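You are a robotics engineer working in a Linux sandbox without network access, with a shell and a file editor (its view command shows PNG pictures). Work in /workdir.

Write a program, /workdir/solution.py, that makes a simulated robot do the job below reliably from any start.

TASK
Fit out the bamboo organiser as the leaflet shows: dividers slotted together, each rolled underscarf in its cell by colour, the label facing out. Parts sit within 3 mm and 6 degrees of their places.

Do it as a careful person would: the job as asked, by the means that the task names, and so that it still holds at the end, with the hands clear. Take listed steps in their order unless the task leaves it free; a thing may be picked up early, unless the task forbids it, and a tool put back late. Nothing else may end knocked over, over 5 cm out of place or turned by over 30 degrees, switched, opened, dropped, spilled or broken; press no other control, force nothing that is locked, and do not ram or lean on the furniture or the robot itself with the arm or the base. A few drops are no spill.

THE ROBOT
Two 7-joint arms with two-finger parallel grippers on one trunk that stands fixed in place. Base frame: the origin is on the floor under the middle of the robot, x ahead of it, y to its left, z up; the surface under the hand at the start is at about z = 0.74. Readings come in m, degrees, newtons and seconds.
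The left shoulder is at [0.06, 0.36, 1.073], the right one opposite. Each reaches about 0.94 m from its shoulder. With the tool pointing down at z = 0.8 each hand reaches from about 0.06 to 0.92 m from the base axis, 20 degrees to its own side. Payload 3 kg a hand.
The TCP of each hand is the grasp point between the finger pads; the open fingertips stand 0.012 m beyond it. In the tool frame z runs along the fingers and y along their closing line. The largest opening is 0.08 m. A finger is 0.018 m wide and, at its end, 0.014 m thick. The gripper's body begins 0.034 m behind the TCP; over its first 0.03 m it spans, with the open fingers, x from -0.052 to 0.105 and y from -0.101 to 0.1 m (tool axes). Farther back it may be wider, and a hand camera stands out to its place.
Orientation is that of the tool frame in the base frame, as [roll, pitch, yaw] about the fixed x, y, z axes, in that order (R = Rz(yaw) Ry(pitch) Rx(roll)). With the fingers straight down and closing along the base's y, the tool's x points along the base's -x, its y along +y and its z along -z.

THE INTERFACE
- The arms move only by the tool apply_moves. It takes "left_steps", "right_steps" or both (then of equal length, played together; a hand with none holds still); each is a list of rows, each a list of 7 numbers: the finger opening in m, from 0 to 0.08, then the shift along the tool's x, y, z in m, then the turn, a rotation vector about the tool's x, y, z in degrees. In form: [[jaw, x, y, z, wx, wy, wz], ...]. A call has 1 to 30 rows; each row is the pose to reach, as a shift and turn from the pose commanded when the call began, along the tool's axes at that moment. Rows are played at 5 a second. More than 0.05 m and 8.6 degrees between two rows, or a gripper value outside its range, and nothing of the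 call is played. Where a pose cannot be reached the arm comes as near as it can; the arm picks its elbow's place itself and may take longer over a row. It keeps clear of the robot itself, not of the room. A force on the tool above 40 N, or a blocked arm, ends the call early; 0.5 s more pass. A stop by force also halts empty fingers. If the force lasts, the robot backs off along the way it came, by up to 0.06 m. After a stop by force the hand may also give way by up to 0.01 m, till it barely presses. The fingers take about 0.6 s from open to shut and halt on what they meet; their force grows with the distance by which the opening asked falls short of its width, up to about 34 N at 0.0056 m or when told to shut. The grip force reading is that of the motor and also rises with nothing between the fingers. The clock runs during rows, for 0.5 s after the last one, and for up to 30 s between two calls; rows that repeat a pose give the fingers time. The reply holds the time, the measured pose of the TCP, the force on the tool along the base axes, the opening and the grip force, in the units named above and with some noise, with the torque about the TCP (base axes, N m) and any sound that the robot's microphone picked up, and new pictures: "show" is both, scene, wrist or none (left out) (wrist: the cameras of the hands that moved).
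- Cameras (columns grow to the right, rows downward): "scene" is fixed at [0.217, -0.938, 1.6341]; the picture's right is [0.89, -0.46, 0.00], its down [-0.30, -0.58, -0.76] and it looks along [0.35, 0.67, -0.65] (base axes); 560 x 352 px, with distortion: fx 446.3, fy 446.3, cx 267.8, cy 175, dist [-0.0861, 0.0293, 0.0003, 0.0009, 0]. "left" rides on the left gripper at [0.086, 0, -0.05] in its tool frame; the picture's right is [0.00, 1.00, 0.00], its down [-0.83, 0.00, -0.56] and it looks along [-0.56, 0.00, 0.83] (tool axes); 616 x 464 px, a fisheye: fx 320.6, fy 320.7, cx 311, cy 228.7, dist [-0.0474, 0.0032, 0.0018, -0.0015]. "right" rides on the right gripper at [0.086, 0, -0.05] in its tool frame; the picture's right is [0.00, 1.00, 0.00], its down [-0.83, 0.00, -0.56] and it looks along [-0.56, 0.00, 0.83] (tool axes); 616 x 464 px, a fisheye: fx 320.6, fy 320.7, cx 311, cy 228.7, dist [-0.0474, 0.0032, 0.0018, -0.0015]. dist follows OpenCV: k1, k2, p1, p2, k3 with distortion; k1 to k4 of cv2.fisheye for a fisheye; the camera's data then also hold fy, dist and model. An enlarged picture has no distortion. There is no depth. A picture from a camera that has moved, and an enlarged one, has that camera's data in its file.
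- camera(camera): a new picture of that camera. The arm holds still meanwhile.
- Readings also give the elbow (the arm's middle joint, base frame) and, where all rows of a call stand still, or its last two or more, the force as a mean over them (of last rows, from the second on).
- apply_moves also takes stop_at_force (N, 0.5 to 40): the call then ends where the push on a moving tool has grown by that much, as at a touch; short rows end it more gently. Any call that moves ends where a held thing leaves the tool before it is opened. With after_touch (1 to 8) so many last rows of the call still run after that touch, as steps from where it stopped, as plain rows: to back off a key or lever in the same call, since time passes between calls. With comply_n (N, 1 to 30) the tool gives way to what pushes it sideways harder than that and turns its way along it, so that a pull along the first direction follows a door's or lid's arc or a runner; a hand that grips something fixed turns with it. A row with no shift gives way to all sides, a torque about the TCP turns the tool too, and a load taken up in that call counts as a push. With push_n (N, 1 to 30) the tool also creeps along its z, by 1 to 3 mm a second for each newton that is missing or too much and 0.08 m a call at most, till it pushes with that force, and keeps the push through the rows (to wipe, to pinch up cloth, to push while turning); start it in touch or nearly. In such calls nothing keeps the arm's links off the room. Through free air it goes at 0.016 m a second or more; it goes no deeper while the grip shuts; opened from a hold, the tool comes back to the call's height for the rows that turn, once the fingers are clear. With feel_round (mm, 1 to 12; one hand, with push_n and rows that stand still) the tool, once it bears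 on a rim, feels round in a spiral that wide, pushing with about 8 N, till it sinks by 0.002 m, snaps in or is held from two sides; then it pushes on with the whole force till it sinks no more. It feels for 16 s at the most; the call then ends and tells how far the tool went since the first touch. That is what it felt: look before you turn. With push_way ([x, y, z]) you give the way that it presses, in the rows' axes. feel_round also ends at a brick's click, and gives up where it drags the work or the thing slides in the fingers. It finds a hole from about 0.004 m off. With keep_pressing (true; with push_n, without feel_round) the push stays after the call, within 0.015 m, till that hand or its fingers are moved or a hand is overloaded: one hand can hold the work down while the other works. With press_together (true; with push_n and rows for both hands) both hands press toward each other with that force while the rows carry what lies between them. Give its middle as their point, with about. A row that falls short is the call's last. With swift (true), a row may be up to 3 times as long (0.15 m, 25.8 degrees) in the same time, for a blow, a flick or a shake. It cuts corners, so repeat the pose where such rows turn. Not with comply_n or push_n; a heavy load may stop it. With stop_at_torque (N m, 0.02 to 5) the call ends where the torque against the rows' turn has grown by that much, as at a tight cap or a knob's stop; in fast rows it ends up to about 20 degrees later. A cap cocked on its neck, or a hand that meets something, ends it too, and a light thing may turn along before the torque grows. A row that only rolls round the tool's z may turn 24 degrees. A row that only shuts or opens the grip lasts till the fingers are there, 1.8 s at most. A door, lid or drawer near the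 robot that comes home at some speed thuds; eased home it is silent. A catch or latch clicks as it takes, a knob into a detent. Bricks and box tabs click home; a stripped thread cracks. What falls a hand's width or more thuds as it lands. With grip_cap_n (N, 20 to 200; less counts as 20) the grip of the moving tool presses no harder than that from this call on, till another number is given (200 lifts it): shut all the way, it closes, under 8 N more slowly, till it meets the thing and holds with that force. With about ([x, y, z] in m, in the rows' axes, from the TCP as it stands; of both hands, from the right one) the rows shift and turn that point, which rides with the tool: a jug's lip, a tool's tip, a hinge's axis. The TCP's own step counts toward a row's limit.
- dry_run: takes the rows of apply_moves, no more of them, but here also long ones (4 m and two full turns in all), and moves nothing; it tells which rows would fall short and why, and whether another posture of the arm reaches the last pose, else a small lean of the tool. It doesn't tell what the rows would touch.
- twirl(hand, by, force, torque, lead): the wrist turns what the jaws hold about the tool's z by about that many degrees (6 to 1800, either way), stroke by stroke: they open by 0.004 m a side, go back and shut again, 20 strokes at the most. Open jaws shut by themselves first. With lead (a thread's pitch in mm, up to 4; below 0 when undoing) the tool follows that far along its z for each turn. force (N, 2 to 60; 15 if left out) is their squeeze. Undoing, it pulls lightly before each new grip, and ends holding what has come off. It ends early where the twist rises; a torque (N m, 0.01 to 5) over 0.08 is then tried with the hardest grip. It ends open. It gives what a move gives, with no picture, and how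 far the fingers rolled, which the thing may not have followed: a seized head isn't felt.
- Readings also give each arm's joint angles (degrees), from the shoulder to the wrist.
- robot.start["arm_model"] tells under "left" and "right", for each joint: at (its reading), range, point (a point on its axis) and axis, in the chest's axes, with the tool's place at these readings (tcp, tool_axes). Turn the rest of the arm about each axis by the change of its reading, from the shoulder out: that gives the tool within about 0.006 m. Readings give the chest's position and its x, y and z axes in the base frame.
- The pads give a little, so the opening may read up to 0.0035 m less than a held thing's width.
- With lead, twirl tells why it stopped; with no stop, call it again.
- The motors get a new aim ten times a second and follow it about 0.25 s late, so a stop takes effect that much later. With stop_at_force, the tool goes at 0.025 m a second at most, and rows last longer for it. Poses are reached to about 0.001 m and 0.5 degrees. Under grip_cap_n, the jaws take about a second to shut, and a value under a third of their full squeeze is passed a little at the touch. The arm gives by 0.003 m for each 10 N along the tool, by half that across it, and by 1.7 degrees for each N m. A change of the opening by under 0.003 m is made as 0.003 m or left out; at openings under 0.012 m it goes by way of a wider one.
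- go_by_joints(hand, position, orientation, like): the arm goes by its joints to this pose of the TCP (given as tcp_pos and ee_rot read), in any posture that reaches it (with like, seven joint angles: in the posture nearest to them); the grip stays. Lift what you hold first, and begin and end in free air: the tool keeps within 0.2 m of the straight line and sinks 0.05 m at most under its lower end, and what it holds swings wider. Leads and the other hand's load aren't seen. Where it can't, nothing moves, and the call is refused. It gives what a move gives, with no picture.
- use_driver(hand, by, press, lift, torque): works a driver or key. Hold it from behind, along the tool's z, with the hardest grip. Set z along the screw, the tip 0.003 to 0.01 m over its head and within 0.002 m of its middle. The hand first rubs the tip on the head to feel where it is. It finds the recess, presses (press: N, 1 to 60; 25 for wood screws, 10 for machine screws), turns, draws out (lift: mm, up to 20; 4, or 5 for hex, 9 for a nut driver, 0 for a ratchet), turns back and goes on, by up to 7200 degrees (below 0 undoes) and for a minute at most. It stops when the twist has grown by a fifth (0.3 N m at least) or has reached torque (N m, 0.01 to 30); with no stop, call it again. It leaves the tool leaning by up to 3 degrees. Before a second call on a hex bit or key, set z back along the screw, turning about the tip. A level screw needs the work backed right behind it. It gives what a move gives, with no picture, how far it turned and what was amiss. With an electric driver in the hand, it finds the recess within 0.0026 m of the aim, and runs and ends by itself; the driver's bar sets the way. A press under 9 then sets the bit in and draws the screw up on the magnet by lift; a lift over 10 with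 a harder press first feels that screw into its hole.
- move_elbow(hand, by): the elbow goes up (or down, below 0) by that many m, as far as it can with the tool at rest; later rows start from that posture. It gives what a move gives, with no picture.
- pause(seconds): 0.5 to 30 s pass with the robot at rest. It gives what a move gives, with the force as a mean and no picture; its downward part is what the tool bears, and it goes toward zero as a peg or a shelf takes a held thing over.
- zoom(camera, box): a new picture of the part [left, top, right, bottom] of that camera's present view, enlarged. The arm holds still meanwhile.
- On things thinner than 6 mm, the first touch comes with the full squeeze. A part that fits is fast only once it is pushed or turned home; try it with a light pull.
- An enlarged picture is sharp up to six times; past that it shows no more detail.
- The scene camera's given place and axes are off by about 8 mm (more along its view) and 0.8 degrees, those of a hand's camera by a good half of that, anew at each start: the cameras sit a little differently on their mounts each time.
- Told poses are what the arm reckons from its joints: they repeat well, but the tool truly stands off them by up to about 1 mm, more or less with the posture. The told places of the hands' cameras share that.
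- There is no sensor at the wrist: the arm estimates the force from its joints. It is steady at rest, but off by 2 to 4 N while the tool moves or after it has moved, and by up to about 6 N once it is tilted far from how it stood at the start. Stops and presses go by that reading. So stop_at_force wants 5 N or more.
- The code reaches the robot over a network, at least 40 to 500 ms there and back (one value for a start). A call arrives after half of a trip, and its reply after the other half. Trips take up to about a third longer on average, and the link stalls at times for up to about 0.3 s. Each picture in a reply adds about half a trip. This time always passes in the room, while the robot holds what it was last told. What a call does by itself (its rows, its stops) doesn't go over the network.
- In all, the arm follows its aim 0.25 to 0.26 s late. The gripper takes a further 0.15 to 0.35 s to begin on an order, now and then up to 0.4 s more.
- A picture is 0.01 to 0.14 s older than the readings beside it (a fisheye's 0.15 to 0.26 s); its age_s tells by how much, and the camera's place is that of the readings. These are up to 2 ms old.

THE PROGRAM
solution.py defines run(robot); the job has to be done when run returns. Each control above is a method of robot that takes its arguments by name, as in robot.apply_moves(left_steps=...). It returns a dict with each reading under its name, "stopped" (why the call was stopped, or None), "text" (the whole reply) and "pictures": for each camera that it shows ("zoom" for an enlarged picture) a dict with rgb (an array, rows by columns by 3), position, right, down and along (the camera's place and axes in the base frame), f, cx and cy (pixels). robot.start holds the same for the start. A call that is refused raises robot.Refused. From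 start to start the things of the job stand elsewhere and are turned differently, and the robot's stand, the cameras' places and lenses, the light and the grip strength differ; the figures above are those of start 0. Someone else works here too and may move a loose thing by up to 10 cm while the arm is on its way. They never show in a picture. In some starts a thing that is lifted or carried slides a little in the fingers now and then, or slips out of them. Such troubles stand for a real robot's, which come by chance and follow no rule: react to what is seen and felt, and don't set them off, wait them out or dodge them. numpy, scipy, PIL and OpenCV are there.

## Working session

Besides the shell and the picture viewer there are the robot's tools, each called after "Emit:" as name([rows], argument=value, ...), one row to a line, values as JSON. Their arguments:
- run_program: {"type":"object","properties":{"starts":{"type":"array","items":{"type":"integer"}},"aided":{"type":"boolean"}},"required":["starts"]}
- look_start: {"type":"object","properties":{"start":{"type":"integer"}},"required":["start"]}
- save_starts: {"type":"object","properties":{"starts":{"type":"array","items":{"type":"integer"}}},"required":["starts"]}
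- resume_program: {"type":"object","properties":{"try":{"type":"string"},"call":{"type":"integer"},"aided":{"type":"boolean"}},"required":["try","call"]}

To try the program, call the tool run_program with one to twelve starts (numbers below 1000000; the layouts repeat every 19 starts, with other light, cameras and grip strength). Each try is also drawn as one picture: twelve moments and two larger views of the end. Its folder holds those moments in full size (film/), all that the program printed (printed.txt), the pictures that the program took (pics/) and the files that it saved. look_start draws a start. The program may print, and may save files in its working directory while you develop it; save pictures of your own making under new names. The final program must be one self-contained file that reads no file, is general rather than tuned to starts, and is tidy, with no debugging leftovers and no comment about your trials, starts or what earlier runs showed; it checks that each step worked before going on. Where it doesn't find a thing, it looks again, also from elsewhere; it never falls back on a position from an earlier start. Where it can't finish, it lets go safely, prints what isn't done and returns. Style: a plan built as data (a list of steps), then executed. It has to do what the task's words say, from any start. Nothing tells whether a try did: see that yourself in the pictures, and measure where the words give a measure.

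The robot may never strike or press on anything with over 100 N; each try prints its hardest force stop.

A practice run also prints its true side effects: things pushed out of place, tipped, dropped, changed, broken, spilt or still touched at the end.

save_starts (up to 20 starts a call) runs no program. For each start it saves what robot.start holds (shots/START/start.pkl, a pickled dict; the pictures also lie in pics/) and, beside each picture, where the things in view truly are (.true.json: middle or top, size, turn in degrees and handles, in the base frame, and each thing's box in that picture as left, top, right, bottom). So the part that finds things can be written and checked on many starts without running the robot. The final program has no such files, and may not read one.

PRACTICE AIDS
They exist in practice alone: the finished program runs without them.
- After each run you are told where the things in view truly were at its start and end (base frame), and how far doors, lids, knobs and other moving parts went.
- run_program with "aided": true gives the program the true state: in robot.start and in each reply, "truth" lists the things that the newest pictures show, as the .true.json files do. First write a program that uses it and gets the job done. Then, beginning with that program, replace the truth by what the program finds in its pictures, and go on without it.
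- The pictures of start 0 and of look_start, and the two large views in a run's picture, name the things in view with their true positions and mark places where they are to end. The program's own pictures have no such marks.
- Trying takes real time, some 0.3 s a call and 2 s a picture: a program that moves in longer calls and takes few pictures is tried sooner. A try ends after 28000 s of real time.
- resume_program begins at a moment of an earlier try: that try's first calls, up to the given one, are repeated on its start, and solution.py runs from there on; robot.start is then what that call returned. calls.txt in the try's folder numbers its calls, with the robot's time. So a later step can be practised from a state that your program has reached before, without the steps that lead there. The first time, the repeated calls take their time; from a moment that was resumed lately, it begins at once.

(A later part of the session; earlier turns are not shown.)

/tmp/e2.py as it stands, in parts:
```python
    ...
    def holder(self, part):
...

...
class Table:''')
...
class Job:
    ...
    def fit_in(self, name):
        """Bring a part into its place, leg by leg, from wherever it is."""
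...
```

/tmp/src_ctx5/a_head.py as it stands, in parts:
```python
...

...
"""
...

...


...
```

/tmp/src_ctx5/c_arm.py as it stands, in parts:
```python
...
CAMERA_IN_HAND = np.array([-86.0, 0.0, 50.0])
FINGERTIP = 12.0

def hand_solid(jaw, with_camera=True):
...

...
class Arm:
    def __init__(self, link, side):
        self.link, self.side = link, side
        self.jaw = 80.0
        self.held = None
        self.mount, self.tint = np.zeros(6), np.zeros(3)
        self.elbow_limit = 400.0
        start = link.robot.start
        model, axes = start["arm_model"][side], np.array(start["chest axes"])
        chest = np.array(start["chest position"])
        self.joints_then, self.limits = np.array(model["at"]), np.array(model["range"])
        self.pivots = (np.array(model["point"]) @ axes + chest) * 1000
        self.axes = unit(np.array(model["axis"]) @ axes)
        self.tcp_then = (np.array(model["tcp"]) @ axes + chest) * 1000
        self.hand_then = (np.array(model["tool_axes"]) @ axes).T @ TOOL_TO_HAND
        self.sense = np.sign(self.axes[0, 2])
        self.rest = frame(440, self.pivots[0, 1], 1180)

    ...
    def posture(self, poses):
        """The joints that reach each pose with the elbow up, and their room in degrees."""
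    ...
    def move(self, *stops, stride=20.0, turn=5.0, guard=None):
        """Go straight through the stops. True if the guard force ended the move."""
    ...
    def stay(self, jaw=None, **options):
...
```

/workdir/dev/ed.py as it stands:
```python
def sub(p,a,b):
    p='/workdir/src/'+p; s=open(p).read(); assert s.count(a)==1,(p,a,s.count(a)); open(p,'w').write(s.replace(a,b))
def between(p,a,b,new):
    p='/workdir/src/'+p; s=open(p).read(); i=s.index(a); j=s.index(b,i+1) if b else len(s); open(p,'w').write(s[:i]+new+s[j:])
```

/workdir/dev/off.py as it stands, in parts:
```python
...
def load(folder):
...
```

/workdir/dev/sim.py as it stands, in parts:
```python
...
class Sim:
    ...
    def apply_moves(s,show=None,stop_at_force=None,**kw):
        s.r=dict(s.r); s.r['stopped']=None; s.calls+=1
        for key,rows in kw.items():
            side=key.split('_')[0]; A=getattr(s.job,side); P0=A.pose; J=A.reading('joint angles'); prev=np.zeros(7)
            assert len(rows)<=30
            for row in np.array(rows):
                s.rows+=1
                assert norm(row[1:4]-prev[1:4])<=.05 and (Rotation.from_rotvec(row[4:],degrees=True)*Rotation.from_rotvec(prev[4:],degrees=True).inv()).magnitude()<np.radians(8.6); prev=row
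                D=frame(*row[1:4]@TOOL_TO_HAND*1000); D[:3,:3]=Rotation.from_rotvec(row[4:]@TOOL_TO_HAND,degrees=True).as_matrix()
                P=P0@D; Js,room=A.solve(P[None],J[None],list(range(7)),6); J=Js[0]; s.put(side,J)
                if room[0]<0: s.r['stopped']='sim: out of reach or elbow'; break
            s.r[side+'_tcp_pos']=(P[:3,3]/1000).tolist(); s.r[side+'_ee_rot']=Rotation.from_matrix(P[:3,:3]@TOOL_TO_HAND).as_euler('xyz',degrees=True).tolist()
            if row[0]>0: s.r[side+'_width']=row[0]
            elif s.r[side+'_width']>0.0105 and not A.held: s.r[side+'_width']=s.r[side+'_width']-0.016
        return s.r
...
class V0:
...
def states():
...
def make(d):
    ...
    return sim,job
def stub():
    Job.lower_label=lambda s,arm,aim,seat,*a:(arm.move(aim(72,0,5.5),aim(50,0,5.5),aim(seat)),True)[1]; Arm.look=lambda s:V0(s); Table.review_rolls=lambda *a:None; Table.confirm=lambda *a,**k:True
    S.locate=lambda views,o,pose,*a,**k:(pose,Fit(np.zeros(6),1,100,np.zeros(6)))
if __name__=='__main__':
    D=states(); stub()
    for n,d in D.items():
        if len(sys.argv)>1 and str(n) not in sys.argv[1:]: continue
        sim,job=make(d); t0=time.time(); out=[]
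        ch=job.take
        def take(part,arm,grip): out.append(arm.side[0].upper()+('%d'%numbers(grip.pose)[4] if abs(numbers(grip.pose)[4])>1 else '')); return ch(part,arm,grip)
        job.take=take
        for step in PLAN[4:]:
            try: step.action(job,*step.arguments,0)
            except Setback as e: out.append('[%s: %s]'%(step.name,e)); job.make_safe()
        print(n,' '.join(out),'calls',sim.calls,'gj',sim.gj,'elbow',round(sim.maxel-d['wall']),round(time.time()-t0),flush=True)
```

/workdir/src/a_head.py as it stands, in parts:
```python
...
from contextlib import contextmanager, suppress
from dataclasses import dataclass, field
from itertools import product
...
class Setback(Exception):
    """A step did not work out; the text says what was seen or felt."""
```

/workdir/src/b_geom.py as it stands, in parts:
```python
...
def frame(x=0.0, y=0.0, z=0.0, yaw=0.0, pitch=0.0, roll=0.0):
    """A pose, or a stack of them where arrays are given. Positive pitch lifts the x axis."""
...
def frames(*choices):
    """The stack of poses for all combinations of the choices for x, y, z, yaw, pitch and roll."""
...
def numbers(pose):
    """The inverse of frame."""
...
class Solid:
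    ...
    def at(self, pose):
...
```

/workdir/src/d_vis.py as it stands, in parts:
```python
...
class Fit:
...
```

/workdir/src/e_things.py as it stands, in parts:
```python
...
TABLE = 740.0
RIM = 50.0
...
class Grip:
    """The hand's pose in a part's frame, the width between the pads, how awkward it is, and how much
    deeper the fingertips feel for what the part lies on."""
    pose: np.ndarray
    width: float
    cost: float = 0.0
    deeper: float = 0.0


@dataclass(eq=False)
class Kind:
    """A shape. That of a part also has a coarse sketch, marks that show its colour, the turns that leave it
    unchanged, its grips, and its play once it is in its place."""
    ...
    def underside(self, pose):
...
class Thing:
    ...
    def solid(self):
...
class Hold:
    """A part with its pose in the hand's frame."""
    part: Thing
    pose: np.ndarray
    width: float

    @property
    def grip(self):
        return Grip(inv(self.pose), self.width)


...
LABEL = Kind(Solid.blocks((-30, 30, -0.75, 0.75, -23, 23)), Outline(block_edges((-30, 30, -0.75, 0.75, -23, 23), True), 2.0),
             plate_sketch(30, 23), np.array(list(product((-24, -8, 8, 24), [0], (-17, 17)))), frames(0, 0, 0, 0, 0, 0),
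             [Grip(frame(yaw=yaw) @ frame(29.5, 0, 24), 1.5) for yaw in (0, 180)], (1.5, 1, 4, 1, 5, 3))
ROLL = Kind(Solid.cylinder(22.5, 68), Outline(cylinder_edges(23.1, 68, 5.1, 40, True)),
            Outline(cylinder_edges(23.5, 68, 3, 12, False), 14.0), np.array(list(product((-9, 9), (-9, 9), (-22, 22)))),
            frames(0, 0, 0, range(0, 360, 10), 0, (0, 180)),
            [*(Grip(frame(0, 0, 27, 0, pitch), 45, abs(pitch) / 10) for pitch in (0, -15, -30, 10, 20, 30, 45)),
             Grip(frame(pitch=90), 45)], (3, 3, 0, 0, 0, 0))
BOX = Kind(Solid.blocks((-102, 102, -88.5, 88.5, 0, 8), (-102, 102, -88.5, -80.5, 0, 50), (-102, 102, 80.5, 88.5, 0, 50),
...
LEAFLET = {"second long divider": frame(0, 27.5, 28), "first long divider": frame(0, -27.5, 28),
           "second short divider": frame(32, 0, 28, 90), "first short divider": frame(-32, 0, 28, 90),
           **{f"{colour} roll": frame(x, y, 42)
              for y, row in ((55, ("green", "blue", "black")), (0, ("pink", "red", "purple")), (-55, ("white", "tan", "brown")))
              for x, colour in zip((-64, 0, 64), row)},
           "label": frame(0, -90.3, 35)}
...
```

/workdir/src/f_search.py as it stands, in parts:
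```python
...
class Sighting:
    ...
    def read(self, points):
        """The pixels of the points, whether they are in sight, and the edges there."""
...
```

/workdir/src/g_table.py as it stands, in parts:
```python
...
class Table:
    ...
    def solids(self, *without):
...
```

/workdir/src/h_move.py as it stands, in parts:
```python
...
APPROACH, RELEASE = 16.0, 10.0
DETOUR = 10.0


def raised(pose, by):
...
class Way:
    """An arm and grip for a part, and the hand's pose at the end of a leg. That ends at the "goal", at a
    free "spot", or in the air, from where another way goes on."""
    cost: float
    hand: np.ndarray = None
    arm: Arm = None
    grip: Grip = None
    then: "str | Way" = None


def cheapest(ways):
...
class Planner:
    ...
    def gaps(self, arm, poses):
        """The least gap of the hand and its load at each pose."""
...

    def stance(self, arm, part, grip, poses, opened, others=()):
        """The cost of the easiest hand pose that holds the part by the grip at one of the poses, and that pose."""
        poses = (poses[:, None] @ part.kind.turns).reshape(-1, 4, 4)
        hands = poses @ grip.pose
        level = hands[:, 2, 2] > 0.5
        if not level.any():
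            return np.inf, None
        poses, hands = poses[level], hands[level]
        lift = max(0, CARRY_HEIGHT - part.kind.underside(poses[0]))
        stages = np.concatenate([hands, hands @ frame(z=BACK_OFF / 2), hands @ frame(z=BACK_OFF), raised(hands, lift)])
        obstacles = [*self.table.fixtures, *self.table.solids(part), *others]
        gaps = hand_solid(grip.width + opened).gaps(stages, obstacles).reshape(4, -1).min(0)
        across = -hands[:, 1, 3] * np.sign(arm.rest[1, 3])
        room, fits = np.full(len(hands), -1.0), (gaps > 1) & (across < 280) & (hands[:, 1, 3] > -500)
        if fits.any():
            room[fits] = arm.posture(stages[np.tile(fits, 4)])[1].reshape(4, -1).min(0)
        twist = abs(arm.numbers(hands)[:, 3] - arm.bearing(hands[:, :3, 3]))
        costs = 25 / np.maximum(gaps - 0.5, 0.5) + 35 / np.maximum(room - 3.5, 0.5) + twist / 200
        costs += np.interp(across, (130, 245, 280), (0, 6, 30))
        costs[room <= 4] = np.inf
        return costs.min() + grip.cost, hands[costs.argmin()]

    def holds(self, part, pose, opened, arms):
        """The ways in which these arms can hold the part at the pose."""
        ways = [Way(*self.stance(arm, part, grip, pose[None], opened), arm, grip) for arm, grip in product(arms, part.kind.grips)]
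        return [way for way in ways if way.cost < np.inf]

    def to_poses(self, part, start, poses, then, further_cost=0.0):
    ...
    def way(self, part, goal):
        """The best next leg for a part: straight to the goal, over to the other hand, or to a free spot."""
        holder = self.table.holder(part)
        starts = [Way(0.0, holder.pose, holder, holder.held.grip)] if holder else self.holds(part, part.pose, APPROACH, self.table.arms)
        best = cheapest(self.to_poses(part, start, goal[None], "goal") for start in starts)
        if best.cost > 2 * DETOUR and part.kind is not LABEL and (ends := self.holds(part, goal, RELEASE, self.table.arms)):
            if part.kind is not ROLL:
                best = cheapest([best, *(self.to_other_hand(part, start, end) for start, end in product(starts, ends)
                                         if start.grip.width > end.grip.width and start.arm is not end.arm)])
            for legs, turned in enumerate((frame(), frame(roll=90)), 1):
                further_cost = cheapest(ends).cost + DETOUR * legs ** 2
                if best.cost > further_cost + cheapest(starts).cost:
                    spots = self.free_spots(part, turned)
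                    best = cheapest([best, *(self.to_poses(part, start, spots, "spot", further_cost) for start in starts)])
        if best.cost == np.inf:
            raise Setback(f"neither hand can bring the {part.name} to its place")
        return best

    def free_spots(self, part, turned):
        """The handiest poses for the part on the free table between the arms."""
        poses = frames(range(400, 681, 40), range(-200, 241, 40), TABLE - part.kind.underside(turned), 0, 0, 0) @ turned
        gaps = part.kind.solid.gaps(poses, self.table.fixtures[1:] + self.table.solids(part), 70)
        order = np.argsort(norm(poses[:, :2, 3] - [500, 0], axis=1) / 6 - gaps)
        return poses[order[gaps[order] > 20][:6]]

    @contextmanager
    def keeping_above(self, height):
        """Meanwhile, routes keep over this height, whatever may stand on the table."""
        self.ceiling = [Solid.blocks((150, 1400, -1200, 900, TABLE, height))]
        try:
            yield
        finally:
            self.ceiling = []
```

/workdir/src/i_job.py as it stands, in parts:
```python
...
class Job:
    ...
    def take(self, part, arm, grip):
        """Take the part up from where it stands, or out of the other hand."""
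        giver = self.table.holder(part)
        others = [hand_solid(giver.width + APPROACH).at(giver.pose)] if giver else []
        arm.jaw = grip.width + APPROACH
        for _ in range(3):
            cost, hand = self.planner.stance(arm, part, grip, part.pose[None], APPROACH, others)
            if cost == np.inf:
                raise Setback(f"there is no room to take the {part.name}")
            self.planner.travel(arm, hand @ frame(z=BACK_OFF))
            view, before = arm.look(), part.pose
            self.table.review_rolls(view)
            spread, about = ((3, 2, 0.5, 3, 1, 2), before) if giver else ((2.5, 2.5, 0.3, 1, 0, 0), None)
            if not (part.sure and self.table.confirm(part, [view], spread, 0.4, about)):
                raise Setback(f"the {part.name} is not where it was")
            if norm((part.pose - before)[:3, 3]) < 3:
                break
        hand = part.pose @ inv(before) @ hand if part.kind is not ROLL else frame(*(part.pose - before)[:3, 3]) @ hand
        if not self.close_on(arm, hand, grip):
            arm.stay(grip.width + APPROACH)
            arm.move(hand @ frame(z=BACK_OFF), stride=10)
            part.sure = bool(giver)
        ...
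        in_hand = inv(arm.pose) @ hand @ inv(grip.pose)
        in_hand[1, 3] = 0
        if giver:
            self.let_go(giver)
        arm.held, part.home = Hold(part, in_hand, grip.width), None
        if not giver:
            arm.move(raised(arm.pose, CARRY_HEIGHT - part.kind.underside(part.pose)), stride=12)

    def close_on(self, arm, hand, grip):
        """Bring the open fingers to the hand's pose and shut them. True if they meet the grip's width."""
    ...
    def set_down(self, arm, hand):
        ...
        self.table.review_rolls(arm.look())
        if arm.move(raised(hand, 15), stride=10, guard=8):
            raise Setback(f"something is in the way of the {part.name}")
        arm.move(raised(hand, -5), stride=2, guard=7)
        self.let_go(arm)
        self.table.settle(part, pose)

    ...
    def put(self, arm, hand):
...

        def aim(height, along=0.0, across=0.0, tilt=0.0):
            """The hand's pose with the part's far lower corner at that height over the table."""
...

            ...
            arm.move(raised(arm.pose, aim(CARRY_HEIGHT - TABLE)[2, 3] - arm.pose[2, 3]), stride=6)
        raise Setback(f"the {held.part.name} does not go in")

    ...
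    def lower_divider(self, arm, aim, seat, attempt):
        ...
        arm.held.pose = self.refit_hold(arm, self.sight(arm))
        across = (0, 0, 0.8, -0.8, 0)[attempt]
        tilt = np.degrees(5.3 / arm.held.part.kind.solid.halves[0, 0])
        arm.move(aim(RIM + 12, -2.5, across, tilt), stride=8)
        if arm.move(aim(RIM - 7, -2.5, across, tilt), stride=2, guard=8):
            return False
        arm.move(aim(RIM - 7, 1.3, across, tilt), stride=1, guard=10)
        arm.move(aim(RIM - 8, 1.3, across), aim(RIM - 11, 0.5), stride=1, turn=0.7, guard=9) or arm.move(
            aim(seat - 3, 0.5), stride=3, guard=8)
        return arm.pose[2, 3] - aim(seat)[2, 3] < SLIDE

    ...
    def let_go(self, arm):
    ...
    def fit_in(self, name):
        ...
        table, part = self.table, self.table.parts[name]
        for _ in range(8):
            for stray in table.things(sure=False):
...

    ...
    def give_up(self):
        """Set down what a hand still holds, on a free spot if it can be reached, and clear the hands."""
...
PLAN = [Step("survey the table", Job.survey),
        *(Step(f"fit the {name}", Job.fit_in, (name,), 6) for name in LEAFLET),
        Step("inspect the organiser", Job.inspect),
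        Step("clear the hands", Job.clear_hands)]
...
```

```bash
cd /workdir/dev; cat > /tmp/e3.py <<'E'
from ed import *
sub('i_job.py','''        if giver:
            self.let_go(giver)
        arm.held, part.home = Hold(part, in_hand, grip.width), None
        if not giver:
''','''        arm.held, part.home = Hold(part, in_hand, grip.width), None
        if giver:
            self.let_go(giver)
        else:
''')
sub('i_job.py','''        if arm.move(raised(hand, 15), stride=10, guard=8):
            raise Setback(f"something is in the way of the {part.name}")
        arm.move(raised(hand, -5), stride=2, guard=7)
''','''        if arm.move(raised(hand, 25), stride=5, guard=8):
            raise Setback(f"something is in the way of the {part.name}")
        arm.move(raised(hand, -5), stride=2, guard=7)
''')
sub('i_job.py','''        raise Setback(f"the {held.part.name} does not go in")''','''        held.doubtful = True
        raise Setback(f"the {held.part.name} does not go in")''')
sub('e_things.py','''    """A part with its pose in the hand's frame."""
    part: Thing
    pose: np.ndarray
    width: float
''','''    """A part with its pose in the hand's frame. Where that is in doubt, the part is better taken anew."""
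    part: Thing
    pose: np.ndarray
    width: float
    doubtful: bool = False
''')
sub('h_move.py','''        best = cheapest(self.to_poses(part, start, goal[None], "goal") for start in starts)
''','''        doubt = 10 * DETOUR if holder and holder.held.doubtful else 0
        best = cheapest(self.to_poses(part, start, goal[None], "goal", doubt) for start in starts)
''')
sub('h_move.py','''                if best.cost > further_cost + cheapest(starts).cost:
                    spots = self.free_spots(part, turned)
''','''                if best.cost > further_cost + cheapest(starts).cost and len(spots := self.free_spots(part, turned)):
''')
sub('i_job.py','''        across = (0, 0, 0.8, -0.8, 0)[attempt]
        tilt = np.degrees(5.3 / arm.held.part.kind.solid.halves[0, 0])
        arm.move(aim(RIM + 12, -2.5, across, tilt), stride=8)
        if arm.move(aim(RIM - 7, -2.5, across, tilt), stride=2, guard=8):
            return False
        arm.move(aim(RIM - 7, 1.3, across, tilt), stride=1, guard=10)
        arm.move(aim(RIM - 8, 1.3, across), aim(RIM - 11, 0.5), stride=1, turn=0.7, guard=9) or arm.move(
            aim(seat - 3, 0.5), stride=3, guard=8)
''','''        across, more = ((0, 0), (0, 0), (0.8, 1), (-0.8, 1), (0, 2.5))[attempt]
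        tilt = np.degrees(5.3 / arm.held.part.kind.solid.halves[0, 0])
        arm.move(aim(RIM + 12, -2.5 - more, across, tilt), stride=8)
        if arm.move(aim(RIM - 7, -2.5 - more, across, tilt), stride=2, guard=8):
            return False
        arm.move(aim(RIM - 7, 1.3 + more, across, tilt), stride=1, guard=10)
        if not arm.move(aim(RIM - 8, 1.3 + more, across), aim(RIM - 11, 0.5 + more), stride=1, turn=0.7, guard=9):
            arm.move(aim(seat - 3, 0.5 + more), stride=3, guard=8)
''')
s=open('sim.py').read()
i=s.index('def stub():')
s=s[:i]+'''def stub():
    Job.lower_label=lambda s,arm,aim,seat,*a:(arm.move(aim(72,0,5.5),aim(50,0,5.5),aim(seat)),True)[1]; Arm.look=lambda s:V0(s); Table.review_rolls=lambda *a:None; Table.confirm=lambda *a,**k:True
    S.locate=lambda views,o,pose,*a,**k:(pose,Fit(np.zeros(6),1,100,np.zeros(6)))
def traced(job,out):
    for nm in('take','set_down','hand_over'):
        def f(*a,nm=nm,ch=getattr(job,nm)):
            if nm=='take':
                part,arm,grip=a; N=numbers(grip.pose); out.append(arm.side[0].upper()+('e' if grip.width==40 else '%.0f'%N[4] if abs(N[4])>1 else ''))
            else: out.append({'set_down':'v','hand_over':'>'}[nm])
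            return ch(*a)
        setattr(job,nm,f)
if __name__=='__main__':
    D=states(); stub()
    for n,d in D.items():
        if len(sys.argv)>1 and str(n) not in sys.argv[1:]: continue
        sim,job=make(d); t0=time.time(); out=[]; traced(job,out)
        for step in PLAN[1:]:
            try: step.action(job,*step.arguments)
            except Setback as e: out.append('[%s: %s]'%(step.name,e)); job.give_up()
        print(n,' '.join(out),'calls',sim.calls,'gj',sim.gj,'elbow',round(sim.maxel-d['wall']),round(time.time()-t0),flush=True)
'''
open('sim.py','w').write(s)
E
PYTHONPATH=. python /tmp/e3.py; export OMP_NUM_THREADS=1; (python sim.py 38 39 40 41 42 43 44 45 46 47 > /tmp/a.txt 2>&1 & sleep 2; python sim.py 48 49 50 51 52 53 54 55 56 > /tmp/b.txt 2>&1; wait); cat /tmp/a.txt /tmp/b.txt
```

```text
38 L L L L R R R R R R R10 R10 L L calls 152 gj 3 elbow -135 6
39 L L L L R R R-15 L R R R R R L calls 155 gj 4 elbow -142 6
40 L L L L L R v L R v L R R10 L R R L L calls 175 gj 2 elbow -152 10
41 L L L L R R R10 R R R R R R L calls 151 gj 1 elbow -139 6
42 L L L L L R v L R20 L-15 R10 L L R L L calls 167 gj 2 elbow -137 8
43 L L L L L R-15 R v L R R L R R R L calls 164 gj 2 elbow -143 8
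44 L L L L R R R R10 R R R-15 R10 L L calls 154 gj 1 elbow -139 6
45 L L L L L R R R R L R R L L calls 153 gj 1 elbow -215 6
46 L L L L L R v L L L10 L L L R L L calls 161 gj 1 elbow -244 8
47 L L L L L R R R R R R R20 R L calls 151 gj 0 elbow -143 6
48 L L L L L R20 R v L R10 R10 L10 R R10 R10 L calls 164 gj 2 elbow -169 8
49 L L L L R R R R R R R R10 L L calls 151 gj 1 elbow -160 6
50 L L L L L R R R R R R10 R10 L L calls 151 gj 2 elbow -148 6
51 L L L L R R R R R L R R L L calls 153 gj 3 elbow -176 6
54 L L L L L L L10 R20 L L-30 v L R R10 L L calls 162 gj 3 elbow -212 7
56 L L L L L R R R R R R R R L calls 151 gj 1 elbow -153 6
```

```bash
cd /workdir/dev; cat > t41.py <<'E'
from sim import *
D=states()
for n,f in ((52,'015_start14'),(53,'015_start15'),(55,'015_start17')):
    if n in D: continue
    L=pickle.load(open('/workdir/runs/'+f+'/log.pkl','rb'))
    st=next(e[3] for e in L[1:] if e[3] and e[3]['step'].startswith('fit'))
    D[n]=dict(start=L[0][2],poses={k:v[0] for k,v in st['things'].items()},fix=st['fix'],wall=st['arms']['left'][2]+135)
pickle.dump(D,open('states.pkl','wb'))
E
python t41.py; cat > t42.py <<'E'
from sim import *
D=states(); stub(); R=np.random.default_rng(int(sys.argv[2])); names=list(LEAFLET)
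for it in range(int(sys.argv[3])):
    n=R.choice(list(D)); sim,job=make(D[n]); T=job.table
    k=R.integers(4,13) if sys.argv[1]=='roll' else R.integers(0,4)
    for nm in names[:k]: T.parts[nm].pose=T.box.pose@LEAFLET[nm]; T.parts[nm].home=T.box
    part=T.parts[names[k]]; a=part.pose[:2,3]; b=(T.box.pose@LEAFLET[part.name])[:2,3]; part.home=None
    while True:
        xy=a+(b-a)*R.random()+R.normal(0,40,2)
        turned=frame(yaw=R.uniform(0,360) if part.kind is ROLL else numbers(part.pose)[3]+R.normal(0,25),roll=R.choice([-90,90]))
        pose=frame(*xy,TABLE-part.kind.underside(turned))@turned
        if part.kind.solid.gaps(pose[None],T.fixtures[1:]+T.solids(part))[0]>0: break
    part.pose=pose; out=[]; traced(job,out); t0=time.time()
    gap=part.kind.solid.gaps(pose[None],T.fixtures[1:]+T.solids(part))[0]
    try: job.fit_in(part.name)
    except Setback as e: out.append('[%s]'%e)
    print(n,part.name,numbers(pose).round(0),'gap',round(gap),' '.join(out),'calls',sim.calls,round(time.time()-t0),flush=True)
E
export OMP_NUM_THREADS=1; (python t42.py roll 1 25 > /tmp/a.txt 2>&1 & sleep 2;  python sim.py 52 53 55 > /tmp/b.txt; python t42.py div 1 25 >> /tmp/b.txt 2>&1; wait); cat /tmp/a.txt /tmp/b.txt
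```

```text
46 red roll [540. -44. 762.  73.  -0. -90.] gap 5 R45 v L calls 21 1
47 black roll [ 818. -218.  762.   29.   -0.   90.] gap 29 [neither hand can bring the black roll to its place] calls 0 0
42 tan roll [677. -69. 762. 101.  -0. -90.] gap 40 R45 calls 12 1
46 blue roll [ 716. -247.  762.  135.   -0.   90.] gap 14 R45 v L calls 22 1
44 green roll [ 621. -183.  762.   94.   -0.   90.] gap 7 [neither hand can bring the green roll to its place] calls 0 0
/tmp/sol_dev.py:1434: UserWarning: Gimbal lock detected. Setting third angle to zero since it is not possible to uniquely determine all angles.
  self.take(part, arm, way.grip)
48 pink roll [812. -99. 762. -99.  -0.  90.] gap 34 R90 v L45 v L calls 32 2
50 blue roll [ 685. -316.  762. -109.   -0.  -90.] gap 10 [neither hand can bring the blue roll to its place] calls 0 0
54 blue roll [663.  -5. 762. -81.  -0. -90.] gap 2 [neither hand can bring the blue roll to its place] calls 0 0
40 tan roll [ 683.  -26.  762. -112.   -0.  -90.] gap 1 [neither hand can bring the tan roll to its place] calls 0 0
47 purple roll [ 736. -174.  762.  141.   -0.   90.] gap 1 [neither hand can bring the purple roll to its place] calls 0 0
42 green roll [571. -63. 762. 109.  -0. -90.] gap 4 [neither hand can bring the green roll to its place] calls 0 0
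55 pink roll [ 870. -119.  762.  -81.   -0.  -90.] gap 14 [neither hand can bring the pink roll to its place] calls 0 0
48 tan roll [ 859. -316.  762. -155.   -0.   90.] gap 40 R45 calls 11 0
49 blue roll [ 632. -275.  762.   63.   -0.   90.] gap 0 [neither hand can bring the blue roll to its place] calls 0 0
54 blue roll [ 712. -123.  762. -144.   -0.  -90.] gap 7 [neither hand can bring the blue roll to its place] calls 0 0
42 purple roll [ 593.   58.  762. -126.   -0.  -90.] gap 2 R45 v L calls 21 1
39 purple roll [ 734. -107.  762.   56.   -0.  -90.] gap 40 R90 v L45 v L calls 30 2
45 blue roll [ 628. -259.  762.  167.   -0.  -90.] gap 40 R45 v [sim: out of reach or elbow] calls 9 1
53 tan roll [ 744. -203.  762.   22.   -0.  -90.] gap 40 R45 v L calls 21 1
39 red roll [ 527. -233.  762.  -26.   -0.  -90.] gap 40 R45 v R calls 21 1
49 brown roll [ 455. -114.  762.  -19.   -0.  -90.] gap 22 L45 calls 10 1
44 brown roll [ 519.  -93.  762. -162.   -0.   90.] gap 40 R45 v L calls 22 1
47 purple roll [ 649. -137.  762. -165.   -0.  -90.] gap 19 [neither hand can bring the purple roll to its place] calls 0 0
53 blue roll [ 702. -259.  762. -136.   -0.  -90.] gap 19 [neither hand can bring the blue roll to its place] calls 0 0
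54 red roll [ 614. -226.  762.  -62.   -0.  -90.] gap 40 R45 v L calls 21 1
52 L L L L R20 R10 R L R R L R L L calls 154 gj 2 elbow -229 7
53 L L L L R R R R L R R-15 R L L calls 155 gj 3 elbow -170 6
55 L L L L R R R20 R R L R R L L calls 153 gj 1 elbow -149 6
46 second short divider [716. 296. 742.  15.  -0.  90.] gap 2 [neither hand can bring the second short divider to its place] calls 0 0
54 first short divider [804. 387. 742. -46.  -0. -90.] gap 6 Le > R-10 [there is no clear way for the right hand] calls 8 1
56 second short divider [599. 192. 742.  -6.  -0. -90.] gap 3 [neither hand can bring the second short divider to its place] calls 0 0
50 second short divider [631. 194. 742.  -8.  -0. -90.] gap 3 [neither hand can bring the second short divider to its place] calls 0 0
50 second short divider [645. 194. 742.  -8.  -0.  90.] gap 1 [neither hand can bring the second short divider to its place] calls 0 0
52 first long divider [586. 477. 742.  14.  -0. -90.] gap 6 Le > R calls 23 1
50 second long divider [661. 189. 742.  -7.  -0.  90.] gap 2 [neither hand can bring the second long divider to its place] calls 0 0
39 first long divider [510. 224. 742.  45.  -0. -90.] gap 1 Le > R-10 [there is no clear way for the right hand] calls 7 1
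42 second long divider [754. 294. 742. -25.  -0.  90.] gap 1 [neither hand can bring the second long divider to its place] calls 0 0
54 first long divider [795. 533. 742. -46.  -0.  90.] gap 6 Le > R [sim: out of reach or elbow] calls 16 1
55 first long divider [659. 413. 742.  -5.  -0. -90.] gap 14 Le > R calls 23 1
47 first long divider [625. 376. 742.   8.  -0.  90.] gap 4 Le > R calls 22 1
54 first short divider [641. 329. 742. -31.  -0. -90.] gap 0 Le > R10 calls 23 1
40 first short divider [709. 269. 742.  -9.  -0.  90.] gap 6 [neither hand can bring the first short divider to its place] calls 0 0
42 first short divider [683. 257. 742.  15.  -0.  90.] gap 3 [neither hand can bring the first short divider to its place] calls 0 0
46 second long divider [757. 303. 742.  16.  -0.  90.] gap 1 Le [neither hand can bring the second long divider to its place] calls 6 0
45 first long divider [622. 334. 742. -11.  -0. -90.] gap 8 [neither hand can bring the first long divider to its place] calls 0 0
44 second long divider [743. 171. 742. -31.  -0.  90.] gap 5 [neither hand can bring the second long divider to its place] calls 0 0
54 second short divider [763. 288. 742. -65.  -0. -90.] gap 0 [neither hand can bring the second short divider to its place] calls 0 0
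46 second long divider [722. 349. 742.  50.  -0.  90.] gap 0 [neither hand can bring the second long divider to its place] calls 0 0
39 second short divider [729. 279. 742. -51.  -0.  90.] gap 1 [neither hand can bring the second short divider to its place] calls 0 0
43 first long divider [734. 433. 742. -29.  -0. -90.] gap 4 Le > R calls 24 1
41 second short divider [740. 217. 742.  15.  -0. -90.] gap 2 [neither hand can bring the second short divider to its place] calls 0 0
52 first short divider [680. 257. 742.  11.  -0. -90.] gap 0 [neither hand can bring the first short divider to its place] calls 0 0
48 first short divider [772. 215. 742. -16.  -0.  90.] gap 9 [neither hand can bring the first short divider to its place] calls 0 0
```

```bash
cd /workdir/dev; cat > /tmp/e4.py <<'E'
from ed import *
sub('e_things.py','''             Grip(frame(pitch=90), 45)], (3''','''             Grip(frame(pitch=90), 45), Grip(frame(roll=90), 68, 3)], (3''')
between('h_move.py','    def stance(','        poses = (poses[:, None]','''    def stance(self, arm, part, grip, poses, opened, others=()):
        """The cost of the easiest hand pose that holds the part by the grip at one of the poses, and that pose."""
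''')
sub('h_move.py','hand_solid(grip.width + opened)','hand_solid(min(WIDEST, grip.width + opened))')
between('h_move.py','    def holds(','    def free_spots(','''    def holds(self, part, pose, opened):
        """The ways in which the arms can hold the part at the pose."""
        ways = [Way(*self.stance(arm, part, grip, pose[None], opened), part, arm, grip)
                for arm, grip in product(self.table.arms, part.kind.grips)]
        return [way for way in ways if way.cost < np.inf]

    def starts(self, part):
        holder = self.table.holder(part)
        return [Way(0.0, holder.pose, part, holder, holder.held.grip)] if holder else self.holds(part, part.pose, APPROACH)

    def to_poses(self, starts, poses, then, further_cost=0.0):
        stances = [self.stance(start.arm, start.part, start.grip, poses, RELEASE) for start in starts if len(poses)]
        return cheapest(replace(start, cost=start.cost + cost + further_cost, hand=hand, then=then)
                        for start, (cost, hand) in zip(starts, stances))

    def to_other_hand(self, start, end):
        """The hands meet in the air, each leaning to its own side."""
        lean = -45 * np.sign(start.arm.rest[1, 3])
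        hands = (frames((520, 620), 0, 1000, 0, 0, lean)[:, None] @ frames(0, 0, 0, (0, 180), 0, 0)).reshape(-1, 4, 4)
        ways = []
        for hand, room in zip(hands, start.arm.posture(hands)[1]):
            if room > 8:
                giver = hand_solid(start.grip.width + APPROACH).at(hand)
                cost, _ = self.stance(end.arm, end.part, end.grip, (hand @ inv(start.grip.pose))[None], APPROACH, [giver])
                ways.append(replace(start, cost=start.cost + 35 / room + cost + end.cost, hand=hand, then=end))
        return cheapest(ways)

    def to_goal(self, starts, goal):
        """The best next leg for a part: straight to the goal, over to the other hand, or to a free spot."""
        part, held = starts[0].part, starts[0].arm.held
        upright = [start for start in starts if start.grip.pose[2, 2] > 0.8]
        best = self.to_poses(upright, goal[None], "goal", 10 * DETOUR if held and held.doubtful else 0)
        if best.cost < 2 * DETOUR or part.kind is LABEL:
            return best
        ends = [end for end in self.holds(part, goal, RELEASE) if end.grip.pose[2, 2] > 0.8]
        best = cheapest([best, *(self.to_other_hand(start, end) for start, end in product(starts, ends)
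                                 if start.grip.deeper and start.arm is not end.arm)])
        for turned, detour in ((frame(), DETOUR), (frame(roll=90), 4 * DETOUR)):
            further_cost = detour + cheapest(ends).cost
            if best.cost > cheapest(starts).cost + further_cost:
                best = cheapest([best, self.to_poses(starts, self.free_spots(part, turned), "spot", further_cost)])
        return best

    def way(self, part, goal):
        """The next leg toward the goal. Where no hand has room at the part, a roll beside it is set aside."""
        def distance(roll):
            return norm((roll.pose - part.pose)[:2, 3])

        others = [roll for roll in self.table.rolls if roll is not part and not roll.home]
        aside = [roll for roll in others if self.table.holder(roll)]
        if not aside and (starts := self.starts(part)):
            ways = [self.to_goal(starts, goal)]
        else:
            aside = aside or [roll for roll in sorted(others, key=distance) if distance(roll) < ELBOW_ROOM]
            ways = (self.to_poses(self.starts(roll), self.free_spots(roll, frame(), part), "spot") for roll in aside)
        way = next((way for way in ways if way.cost < np.inf), None)
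        if way is None:
            raise Setback(f"neither hand can bring the {part.name} to its place")
        return way

''')
between('h_move.py','    def free_spots(','    @contextmanager','''    def free_spots(self, part, turned, away_from=None):
        """The handiest poses for the part on the free table between the arms."""
        poses = frames(range(400, 681, 40), range(-200, 241, 40), TABLE - part.kind.underside(turned), 0, 0, 0) @ turned
        if away_from:
            poses = poses[norm((poses - away_from.pose)[:, :2, 3], axis=1) > ELBOW_ROOM + 10]
        gaps = part.kind.solid.gaps(poses, self.table.fixtures[1:] + self.table.solids(part), 100)
        order = np.argsort(norm(poses[:, :2, 3] - [500, 0], axis=1) / 6 - gaps)
        return poses[order[gaps[order] > 20][:6]]

''')
sub('h_move.py','''    hand: np.ndarray = None
    arm''','''    hand: np.ndarray = None
    part: Thing = None
    arm''')
sub('h_move.py','DETOUR = 10.0\n','ELBOW_ROOM = 150.0\nDETOUR = 10.0\n')
sub('a_head.py','dataclass, field','dataclass, field, replace')
sub('c_arm.py','FINGERTIP = 12.0','WIDEST = 80.0')
sub('c_arm.py','self.jaw = 80.0','self.jaw = WIDEST')
sub('i_job.py','''        arm.jaw = grip.width + APPROACH
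''','''        arm.jaw = opened = min(WIDEST, grip.width + APPROACH)
''')
sub('i_job.py','arm.stay(grip.width + APPROACH)','arm.stay(opened)')
sub('i_job.py','for _ in range(8):','for _ in range(16):')
sub('i_job.py','self.take(part, arm, way.grip)','self.take(way.part, arm, way.grip)')
E
PYTHONPATH=. python /tmp/e4.py; grep -n FINGERTIP ../src/*; sed -i "s/N=numbers(grip.pose); out.append(arm.side\[0\].upper()+('e' if grip.width==40 else '%.0f'%N\[4\] if abs(N\[4\])>1 else ''))/p=np.degrees(np.arcsin(grip.pose[2,0])); out.append(arm.side[0].upper()+('e' if grip.width in(40,68) else '%.0f'%p if abs(p)>1 else ''))/" sim.py
sed -i "s/    except Setback as e: out.append('\[%s\]'%e)/    except Setback as e: out.append('[%s]'%e+(str([a.numbers(a.pose).round(0) for a in job.arms])+str([a.reading('joint angles').round(0) for a in job.arms]) if 'neither' not in str(e) else ''))/" t42.py
export OMP_NUM_THREADS=1; (python t42.py roll 1 25 > /tmp/a.txt 2>&1 & sleep 2;   python t42.py div 1 25 > /tmp/b.txt 2>&1; wait); cat /tmp/a.txt; grep -v neither /tmp/b.txt
```

```text
46 red roll [540. -44. 762.  73.  -0. -90.] gap 5 R45 v L calls 21 1
47 black roll [ 818. -218.  762.   29.   -0.   90.] gap 29 R20 v R v Re [the fingers did not get hold of the black roll][array([ 440.,  360., 1180.,    0.,   -0.,    0.]), array([ 818., -218.,  812.,  209.,    0.,    0.])][array([  4., -33.,  -3., 134.,  -2.,  78.,   2.]), array([  14.,   61.,   -5.,   62.,    5.,   58., -201.])] calls 25 2
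42 tan roll [677. -69. 762. 101.  -0. -90.] gap 40 L45 v L calls 20 1
46 blue roll [ 716. -247.  762.  135.   -0.   90.] gap 14 R45 v L calls 22 1
44 green roll [ 621. -183.  762.   94.   -0.   90.] gap 7 R v R90 v R90 v R90 v R90 v R90 v R90 v R90 v [the green roll comes no nearer to its place][array([ 440.,  360., 1180.,   -0.,   -0.,   -0.]), array([440.,   0., 808.,  90.,  -0.,   0.])][array([  5., -33.,  -4., 134.,  -2.,  78.,   2.]), array([ 16.,  26.,  25., 131., -24.,  27., -30.])] calls 67 7
48 pink roll [812. -99. 762. -99.  -0.  90.] gap 34 R90 v L45 v L calls 31 2
50 blue roll [ 685. -316.  762. -109.   -0.  -90.] gap 10 Re [the fingers did not get hold of the blue roll][array([ 440.,  360., 1180.,    0.,   -0.,    0.]), array([ 675., -346.,  801., -109.,  -40.,    0.])][array([  2., -33.,  -2., 134.,  -1.,  78.,   1.]), array([ -9.,  36.,   4., 112.,  64.,  42.,  49.])] calls 6 0
54 blue roll [663.  -5. 762. -81.  -0. -90.] gap 2 R v L45 v L calls 31 3
40 tan roll [ 683.  -26.  762. -112.   -0.  -90.] gap 1 Re [the fingers did not get hold of the tan roll][array([ 440.,  360., 1180.,   -0.,   -0.,    0.]), array([680., -34., 812.,  68.,  10.,  -0.])][array([  3., -33.,  -2., 134.,  -1.,  78.,   1.]), array([ 13.,  44.,  15.,  97.,  -7.,  33., -39.])] calls 6 0
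47 purple roll [ 736. -174.  762.  141.   -0.   90.] gap 1 R v R45 v L calls 32 2
42 green roll [571. -63. 762. 109.  -0. -90.] gap 4 R v Le [the fingers did not get hold of the green roll][array([571., -63., 812., -71.,  -0.,  -0.]), array([ 440., -360., 1180.,    0.,   -0.,    0.])][array([ 26.,  41.,  15., 100., -15.,  41., -22.]), array([  6., -33.,  -4., 134.,  -2.,  78.,   2.])] calls 16 2
55 pink roll [ 870. -119.  762.  -81.   -0.  -90.] gap 14 [neither hand can bring the pink roll to its place] calls 0 0
48 tan roll [ 859. -316.  762. -155.   -0.   90.] gap 40 R45 v R calls 20 1
49 blue roll [ 632. -275.  762.   63.   -0.   90.] gap 0 Re [the fingers did not get hold of the blue roll][array([ 440.,  360., 1180.,    0.,   -0.,   -0.]), array([ 620., -298.,  806., -117.,  -30.,    0.])][array([  3., -33.,  -2., 134.,  -1.,  78.,   1.]), array([ -1.,  28.,   6., 126.,  67.,  25.,  59.])] calls 6 0
54 blue roll [ 712. -123.  762. -144.   -0.  -90.] gap 7 R v R90 v R45 v L calls 40 3
42 purple roll [ 593.   58.  762. -126.   -0.  -90.] gap 2 R45 v L calls 21 1
39 purple roll [ 734. -107.  762.   56.   -0.  -90.] gap 40 R90 v L45 v L calls 30 2
45 blue roll [ 628. -259.  762.  167.   -0.  -90.] gap 40 R45 v [sim: out of reach or elbow][array([ 440.,  360., 1180.,    0.,   -0.,    0.]), array([400., 120., 824.,  80.,  45.,   0.])][array([  1., -33.,  -1., 134.,  -0.,  78.,   0.]), array([ 31.,  39.,  10., 131., -45., -33.,   5.])] calls 9 1
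53 tan roll [ 744. -203.  762.   22.   -0.  -90.] gap 40 R45 v L calls 21 1
39 red roll [ 527. -233.  762.  -26.   -0.  -90.] gap 40 R45 v R calls 21 1
49 brown roll [ 455. -114.  762.  -19.   -0.  -90.] gap 22 L45 v L calls 20 1
44 brown roll [ 519.  -93.  762. -162.   -0.   90.] gap 40 R45 v L calls 22 1
47 purple roll [ 649. -137.  762. -165.   -0.  -90.] gap 19 R v L90 v R45 v R calls 39 3
53 blue roll [ 702. -259.  762. -136.   -0.  -90.] gap 19 R v R45 v R calls 29 3
54 red roll [ 614. -226.  762.  -62.   -0.  -90.] gap 40 R45 v L calls 21 1
```

```bash
cd /workdir/dev; head -5 /tmp/b.txt; cat > t43.py <<'E'
from sim import *
D=states(); stub(); sim,job=make(D[55]); T=job.table; P=job.planner
part=T.parts['first long divider']; part.home=None; part.pose=frame(659,413,742,-5,0,-90)
T.parts['second long divider'].pose=T.box.pose@LEAFLET['second long divider']
goal=T.box.pose@LEAFLET[part.name]
S_=P.starts(part); print([(s.arm.side,round(s.cost,1),s.grip.pose[:3,3]) for s in S_])
E_=P.holds(part,goal,RELEASE); print([(s.arm.side,round(s.cost,1),s.grip.pose[:3,3],s.grip.pose[2,2]) for s in E_])
for s in S_:
    for e in E_:
        if s.arm is not e.arm: print(P.to_other_hand(s,e).cost)
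E
python t43.py
```

```text
46 second short divider [716. 296. 742.  15.  -0.  90.] gap 2 [neither hand can bring the second short divider to its place] calls 0 0
54 first short divider [804. 387. 742. -46.  -0. -90.] gap 6 Le [neither hand can bring the first short divider to its place] calls 6 1
56 second short divider [599. 192. 742.  -6.  -0. -90.] gap 3 [neither hand can bring the second short divider to its place] calls 0 0
50 second short divider [631. 194. 742.  -8.  -0. -90.] gap 3 [neither hand can bring the second short divider to its place] calls 0 0
50 second short divider [645. 194. 742.  -8.  -0.  90.] gap 1 [neither hand can bring the second short divider to its place] calls 0 0
[('left', np.float64(10.8), array([-60. , -12.5,   0. ])), ('left', np.float64(16.4), array([-60. ,  12.5,   0. ])), ('left', np.float64(14.0), array([-15. , -12.5,   0. ])), ('left', np.float64(16.6), array([15. , 12.5,  0. ])), ('left', np.float64(14.1), array([ 60. , -12.5,   0. ])), ('left', np.float64(13.4), array([60. , 12.5,  0. ]))]
[('left', np.float64(3.8), array([-15.5,   0. ,  15. ]), np.float64(1.0)), ('left', np.float64(7.8), array([-15.5,   0. ,  15. ]), np.float64(0.9848077530122081)), ('left', np.float64(14.8), array([-15.5,   0. ,  15. ]), np.float64(0.9396926207859083)), ('left', np.float64(5.5), array([-15.5,   0. ,  15. ]), np.float64(0.9848077530122081)), ('left', np.float64(9.5), array([39.5,  0. , 15. ]), np.float64(1.0)), ('left', np.float64(10.8), array([39.5,  0. , 15. ]), np.float64(0.9848077530122081)), ('left', np.float64(13.9), array([39.5,  0. , 15. ]), np.float64(0.9396926207859083)), ('left', np.float64(16.1), array([39.5,  0. , 15. ]), np.float64(0.9848077530122081)), ('right', np.float64(4.0), array([-15.5,   0. ,  15. ]), np.float64(1.0)), ('right',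 np.float64(8.4), array([-15.5,   0. ,  15. ]), np.float64(0.9848077530122081)), ('right', np.float64(23.7), array([-15.5,   0. ,  15. ]), np.float64(0.9396926207859083)), ('right', np.float64(5.6), array([-15.5,   0. ,  15. ]), np.float64(0.9848077530122081)), ('right', np.float64(10.0), array([39.5,  0. , 15. ]), np.float64(1.0)), ('right', np.float64(10.9), array([39.5,  0. , 15. ]), np.float64(0.9848077530122081)), ('right', np.float64(13.9), array([39.5,  0. , 15. ]), np.float64(0.9396926207859083)), ('right', np.float64(16.3), array([39.5,  0. , 15. ]), np.float64(0.9848077530122081))]
20.69928206772574
29.717787221662824
inf
24.051389640284007
49.25723804316789
inf
inf
inf
26.746774138723104
38.05119095226105
53.078205431694585
29.281684072137956
43.19044335275646
38.264953802302664
42.0849484556193
inf
inf
inf
inf
inf
inf
inf
inf
inf
inf
inf
inf
inf
inf
inf
inf
inf
26.902243915432564
38.116081027421615
53.15502726584087
29.926891765420805
43.255333427916995
38.51413955145832
44.155204834943206
inf
20.989399453750575
29.917324906138713
inf
24.831244944959025
49.456775727643716
inf
inf
inf
```

```bash
cd /workdir/dev; cat > /tmp/e5.py <<'E'
from ed import *
sub('h_move.py','''        upright = [start for start in starts if start.grip.pose[2, 2] > 0.8]
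''','''        upright = [start for start in starts if start.grip.upright]
''')
sub('h_move.py','if end.grip.pose[2, 2] > 0.8]','if end.grip.upright]')
sub('h_move.py','if start.grip.deeper and start.arm is not end.arm','if not start.grip.upright and start.arm is not end.arm')
sub('h_move.py','frames(0, 0, 0, (0, 180), 0, 0)).reshape','frames(0, 0, 0, (0, 90, 180, 270), 0, 0)).reshape')
sub('e_things.py','''    deeper: float = 0.0
''','''    deeper: float = 0.0

    @property
    def upright(self):
        return self.pose[2, 2] > 0.8
''')
s=open('sim.py').read()
s=s.replace("s.r[side+'_width']=s.r[side+'_width']-0.016","s.r[side+'_width']=0.068 if s.r[side+'_width']>0.079 else s.r[side+'_width']-0.016")
open('sim.py','w').write(s)
E
PYTHONPATH=. python /tmp/e5.py; export OMP_NUM_THREADS=1; (python t42.py roll 1 25 > /tmp/a.txt 2>&1 & sleep 2;   python t42.py div 1 25 > /tmp/b.txt 2>&1; wait); cut -c1-300 /tmp/a.txt; grep -v neither /tmp/b.txt
```

```text
46 red roll [540. -44. 762.  73.  -0. -90.] gap 5 R45 v L calls 21 2
47 black roll [ 818. -218.  762.   29.   -0.   90.] gap 29 R20 v R v Re v Le v L90 > R calls 56 5
42 tan roll [677. -69. 762. 101.  -0. -90.] gap 40 R90 > L calls 18 2
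46 blue roll [ 716. -247.  762.  135.   -0.   90.] gap 14 R45 v L calls 22 2
44 green roll [ 621. -183.  762.   94.   -0.   90.] gap 7 R v R90 > L calls 26 3
48 pink roll [812. -99. 762. -99.  -0.  90.] gap 34 R90 > L calls 18 1
50 blue roll [ 685. -316.  762. -109.   -0.  -90.] gap 10 Re v R90 > L calls 26 3
54 blue roll [663.  -5. 762. -81.  -0. -90.] gap 2 R v R90 > L calls 27 3
40 tan roll [ 683.  -26.  762. -112.   -0.  -90.] gap 1 Re v R90 > L calls 26 3
47 purple roll [ 736. -174.  762.  141.   -0.   90.] gap 1 R v R90 > L calls 27 2
42 green roll [571. -63. 762. 109.  -0. -90.] gap 4 R v Le v R90 > L calls 37 4
55 pink roll [ 870. -119.  762.  -81.   -0.  -90.] gap 14 [neither hand can bring the pink roll to its place] calls 0 0
48 tan roll [ 859. -316.  762. -155.   -0.   90.] gap 40 R90 > L calls 18 1
49 blue roll [ 632. -275.  762.   63.   -0.   90.] gap 0 Re v Le v L90 > R calls 37 4
54 blue roll [ 712. -123.  762. -144.   -0.  -90.] gap 7 R v R90 > L calls 26 2
42 purple roll [ 593.   58.  762. -126.   -0.  -90.] gap 2 R45 > L-30 calls 19 1
39 purple roll [ 734. -107.  762.   56.   -0.  -90.] gap 40 R90 > L calls 18 1
45 blue roll [ 628. -259.  762.  167.   -0.  -90.] gap 40 R45 > L-30 [there is no room to take the blue roll][array([ 440.,  360., 1180.,    0.,   -0.,    0.]), array([ 620.,    0., 1000.,  -90.,  -45.,   -0.])][array([  1., -33.,  -1., 134.,  -0.,  78.,   0.]), array([ 13.,  19.,  14., 111.,  57., 
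53 tan roll [ 744. -203.  762.   22.   -0.  -90.] gap 40 R90 > L calls 17 1
39 red roll [ 527. -233.  762.  -26.   -0.  -90.] gap 40 R90 > L calls 17 1
49 brown roll [ 455. -114.  762.  -19.   -0.  -90.] gap 22 R90 > L calls 17 2
44 brown roll [ 519.  -93.  762. -162.   -0.   90.] gap 40 R90 > L calls 17 2
47 purple roll [ 649. -137.  762. -165.   -0.  -90.] gap 19 R v L90 > R calls 27 3
53 blue roll [ 702. -259.  762. -136.   -0.  -90.] gap 19 R v R90 > L calls 27 3
54 red roll [ 614. -226.  762.  -62.   -0.  -90.] gap 40 R90 > L calls 18 1
54 first short divider [804. 387. 742. -46.  -0. -90.] gap 6 Le > R-10 [there is no clear way for the right hand][array([ 620.,    0., 1000., -180.,   -0.,   45.]), array([ 440., -360., 1180.,    0.,   -0.,   -0.])][array([  -3.,   21.,   32.,  112.,   50.,   39., -191.]), array([ 11., -33.,  -9., 134.,  -5.,  79.,   5.])] calls 8 1
52 first long divider [586. 477. 742.  14.  -0. -90.] gap 6 Le > R calls 23 1
39 first long divider [510. 224. 742.  45.  -0. -90.] gap 1 Le > R-10 [there is no clear way for the right hand][array([ 620.,    0., 1000.,    0.,   -0.,  -45.]), array([ 440., -360., 1180.,    0.,   -0.,   -0.])][array([ 15.,  19.,  12., 111.,  57.,  44., -15.]), array([ 10., -33.,  -8., 134.,  -4.,  79.,   4.])] calls 7 1
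54 first long divider [795. 533. 742. -46.  -0.  90.] gap 6 Le > R [sim: out of reach or elbow][array([ 440.,  360., 1180.,    0.,   -0.,    0.]), array([682., 135., 827.,  25.,  -3.,   0.])][array([-14., -33.,  11., 134.,   6.,  79.,  -6.]), array([ 43.,  77., -14.,  30.,  15.,  77.,  10.])] calls 16 1
55 first long divider [659. 413. 742.  -5.  -0. -90.] gap 14 Le > R calls 23 1
47 first long divider [625. 376. 742.   8.  -0.  90.] gap 4 Le > R calls 22 1
54 first short divider [641. 329. 742. -31.  -0. -90.] gap 0 Le > R10 calls 23 1
43 first long divider [734. 433. 742. -29.  -0. -90.] gap 4 Le > R calls 24 1
```

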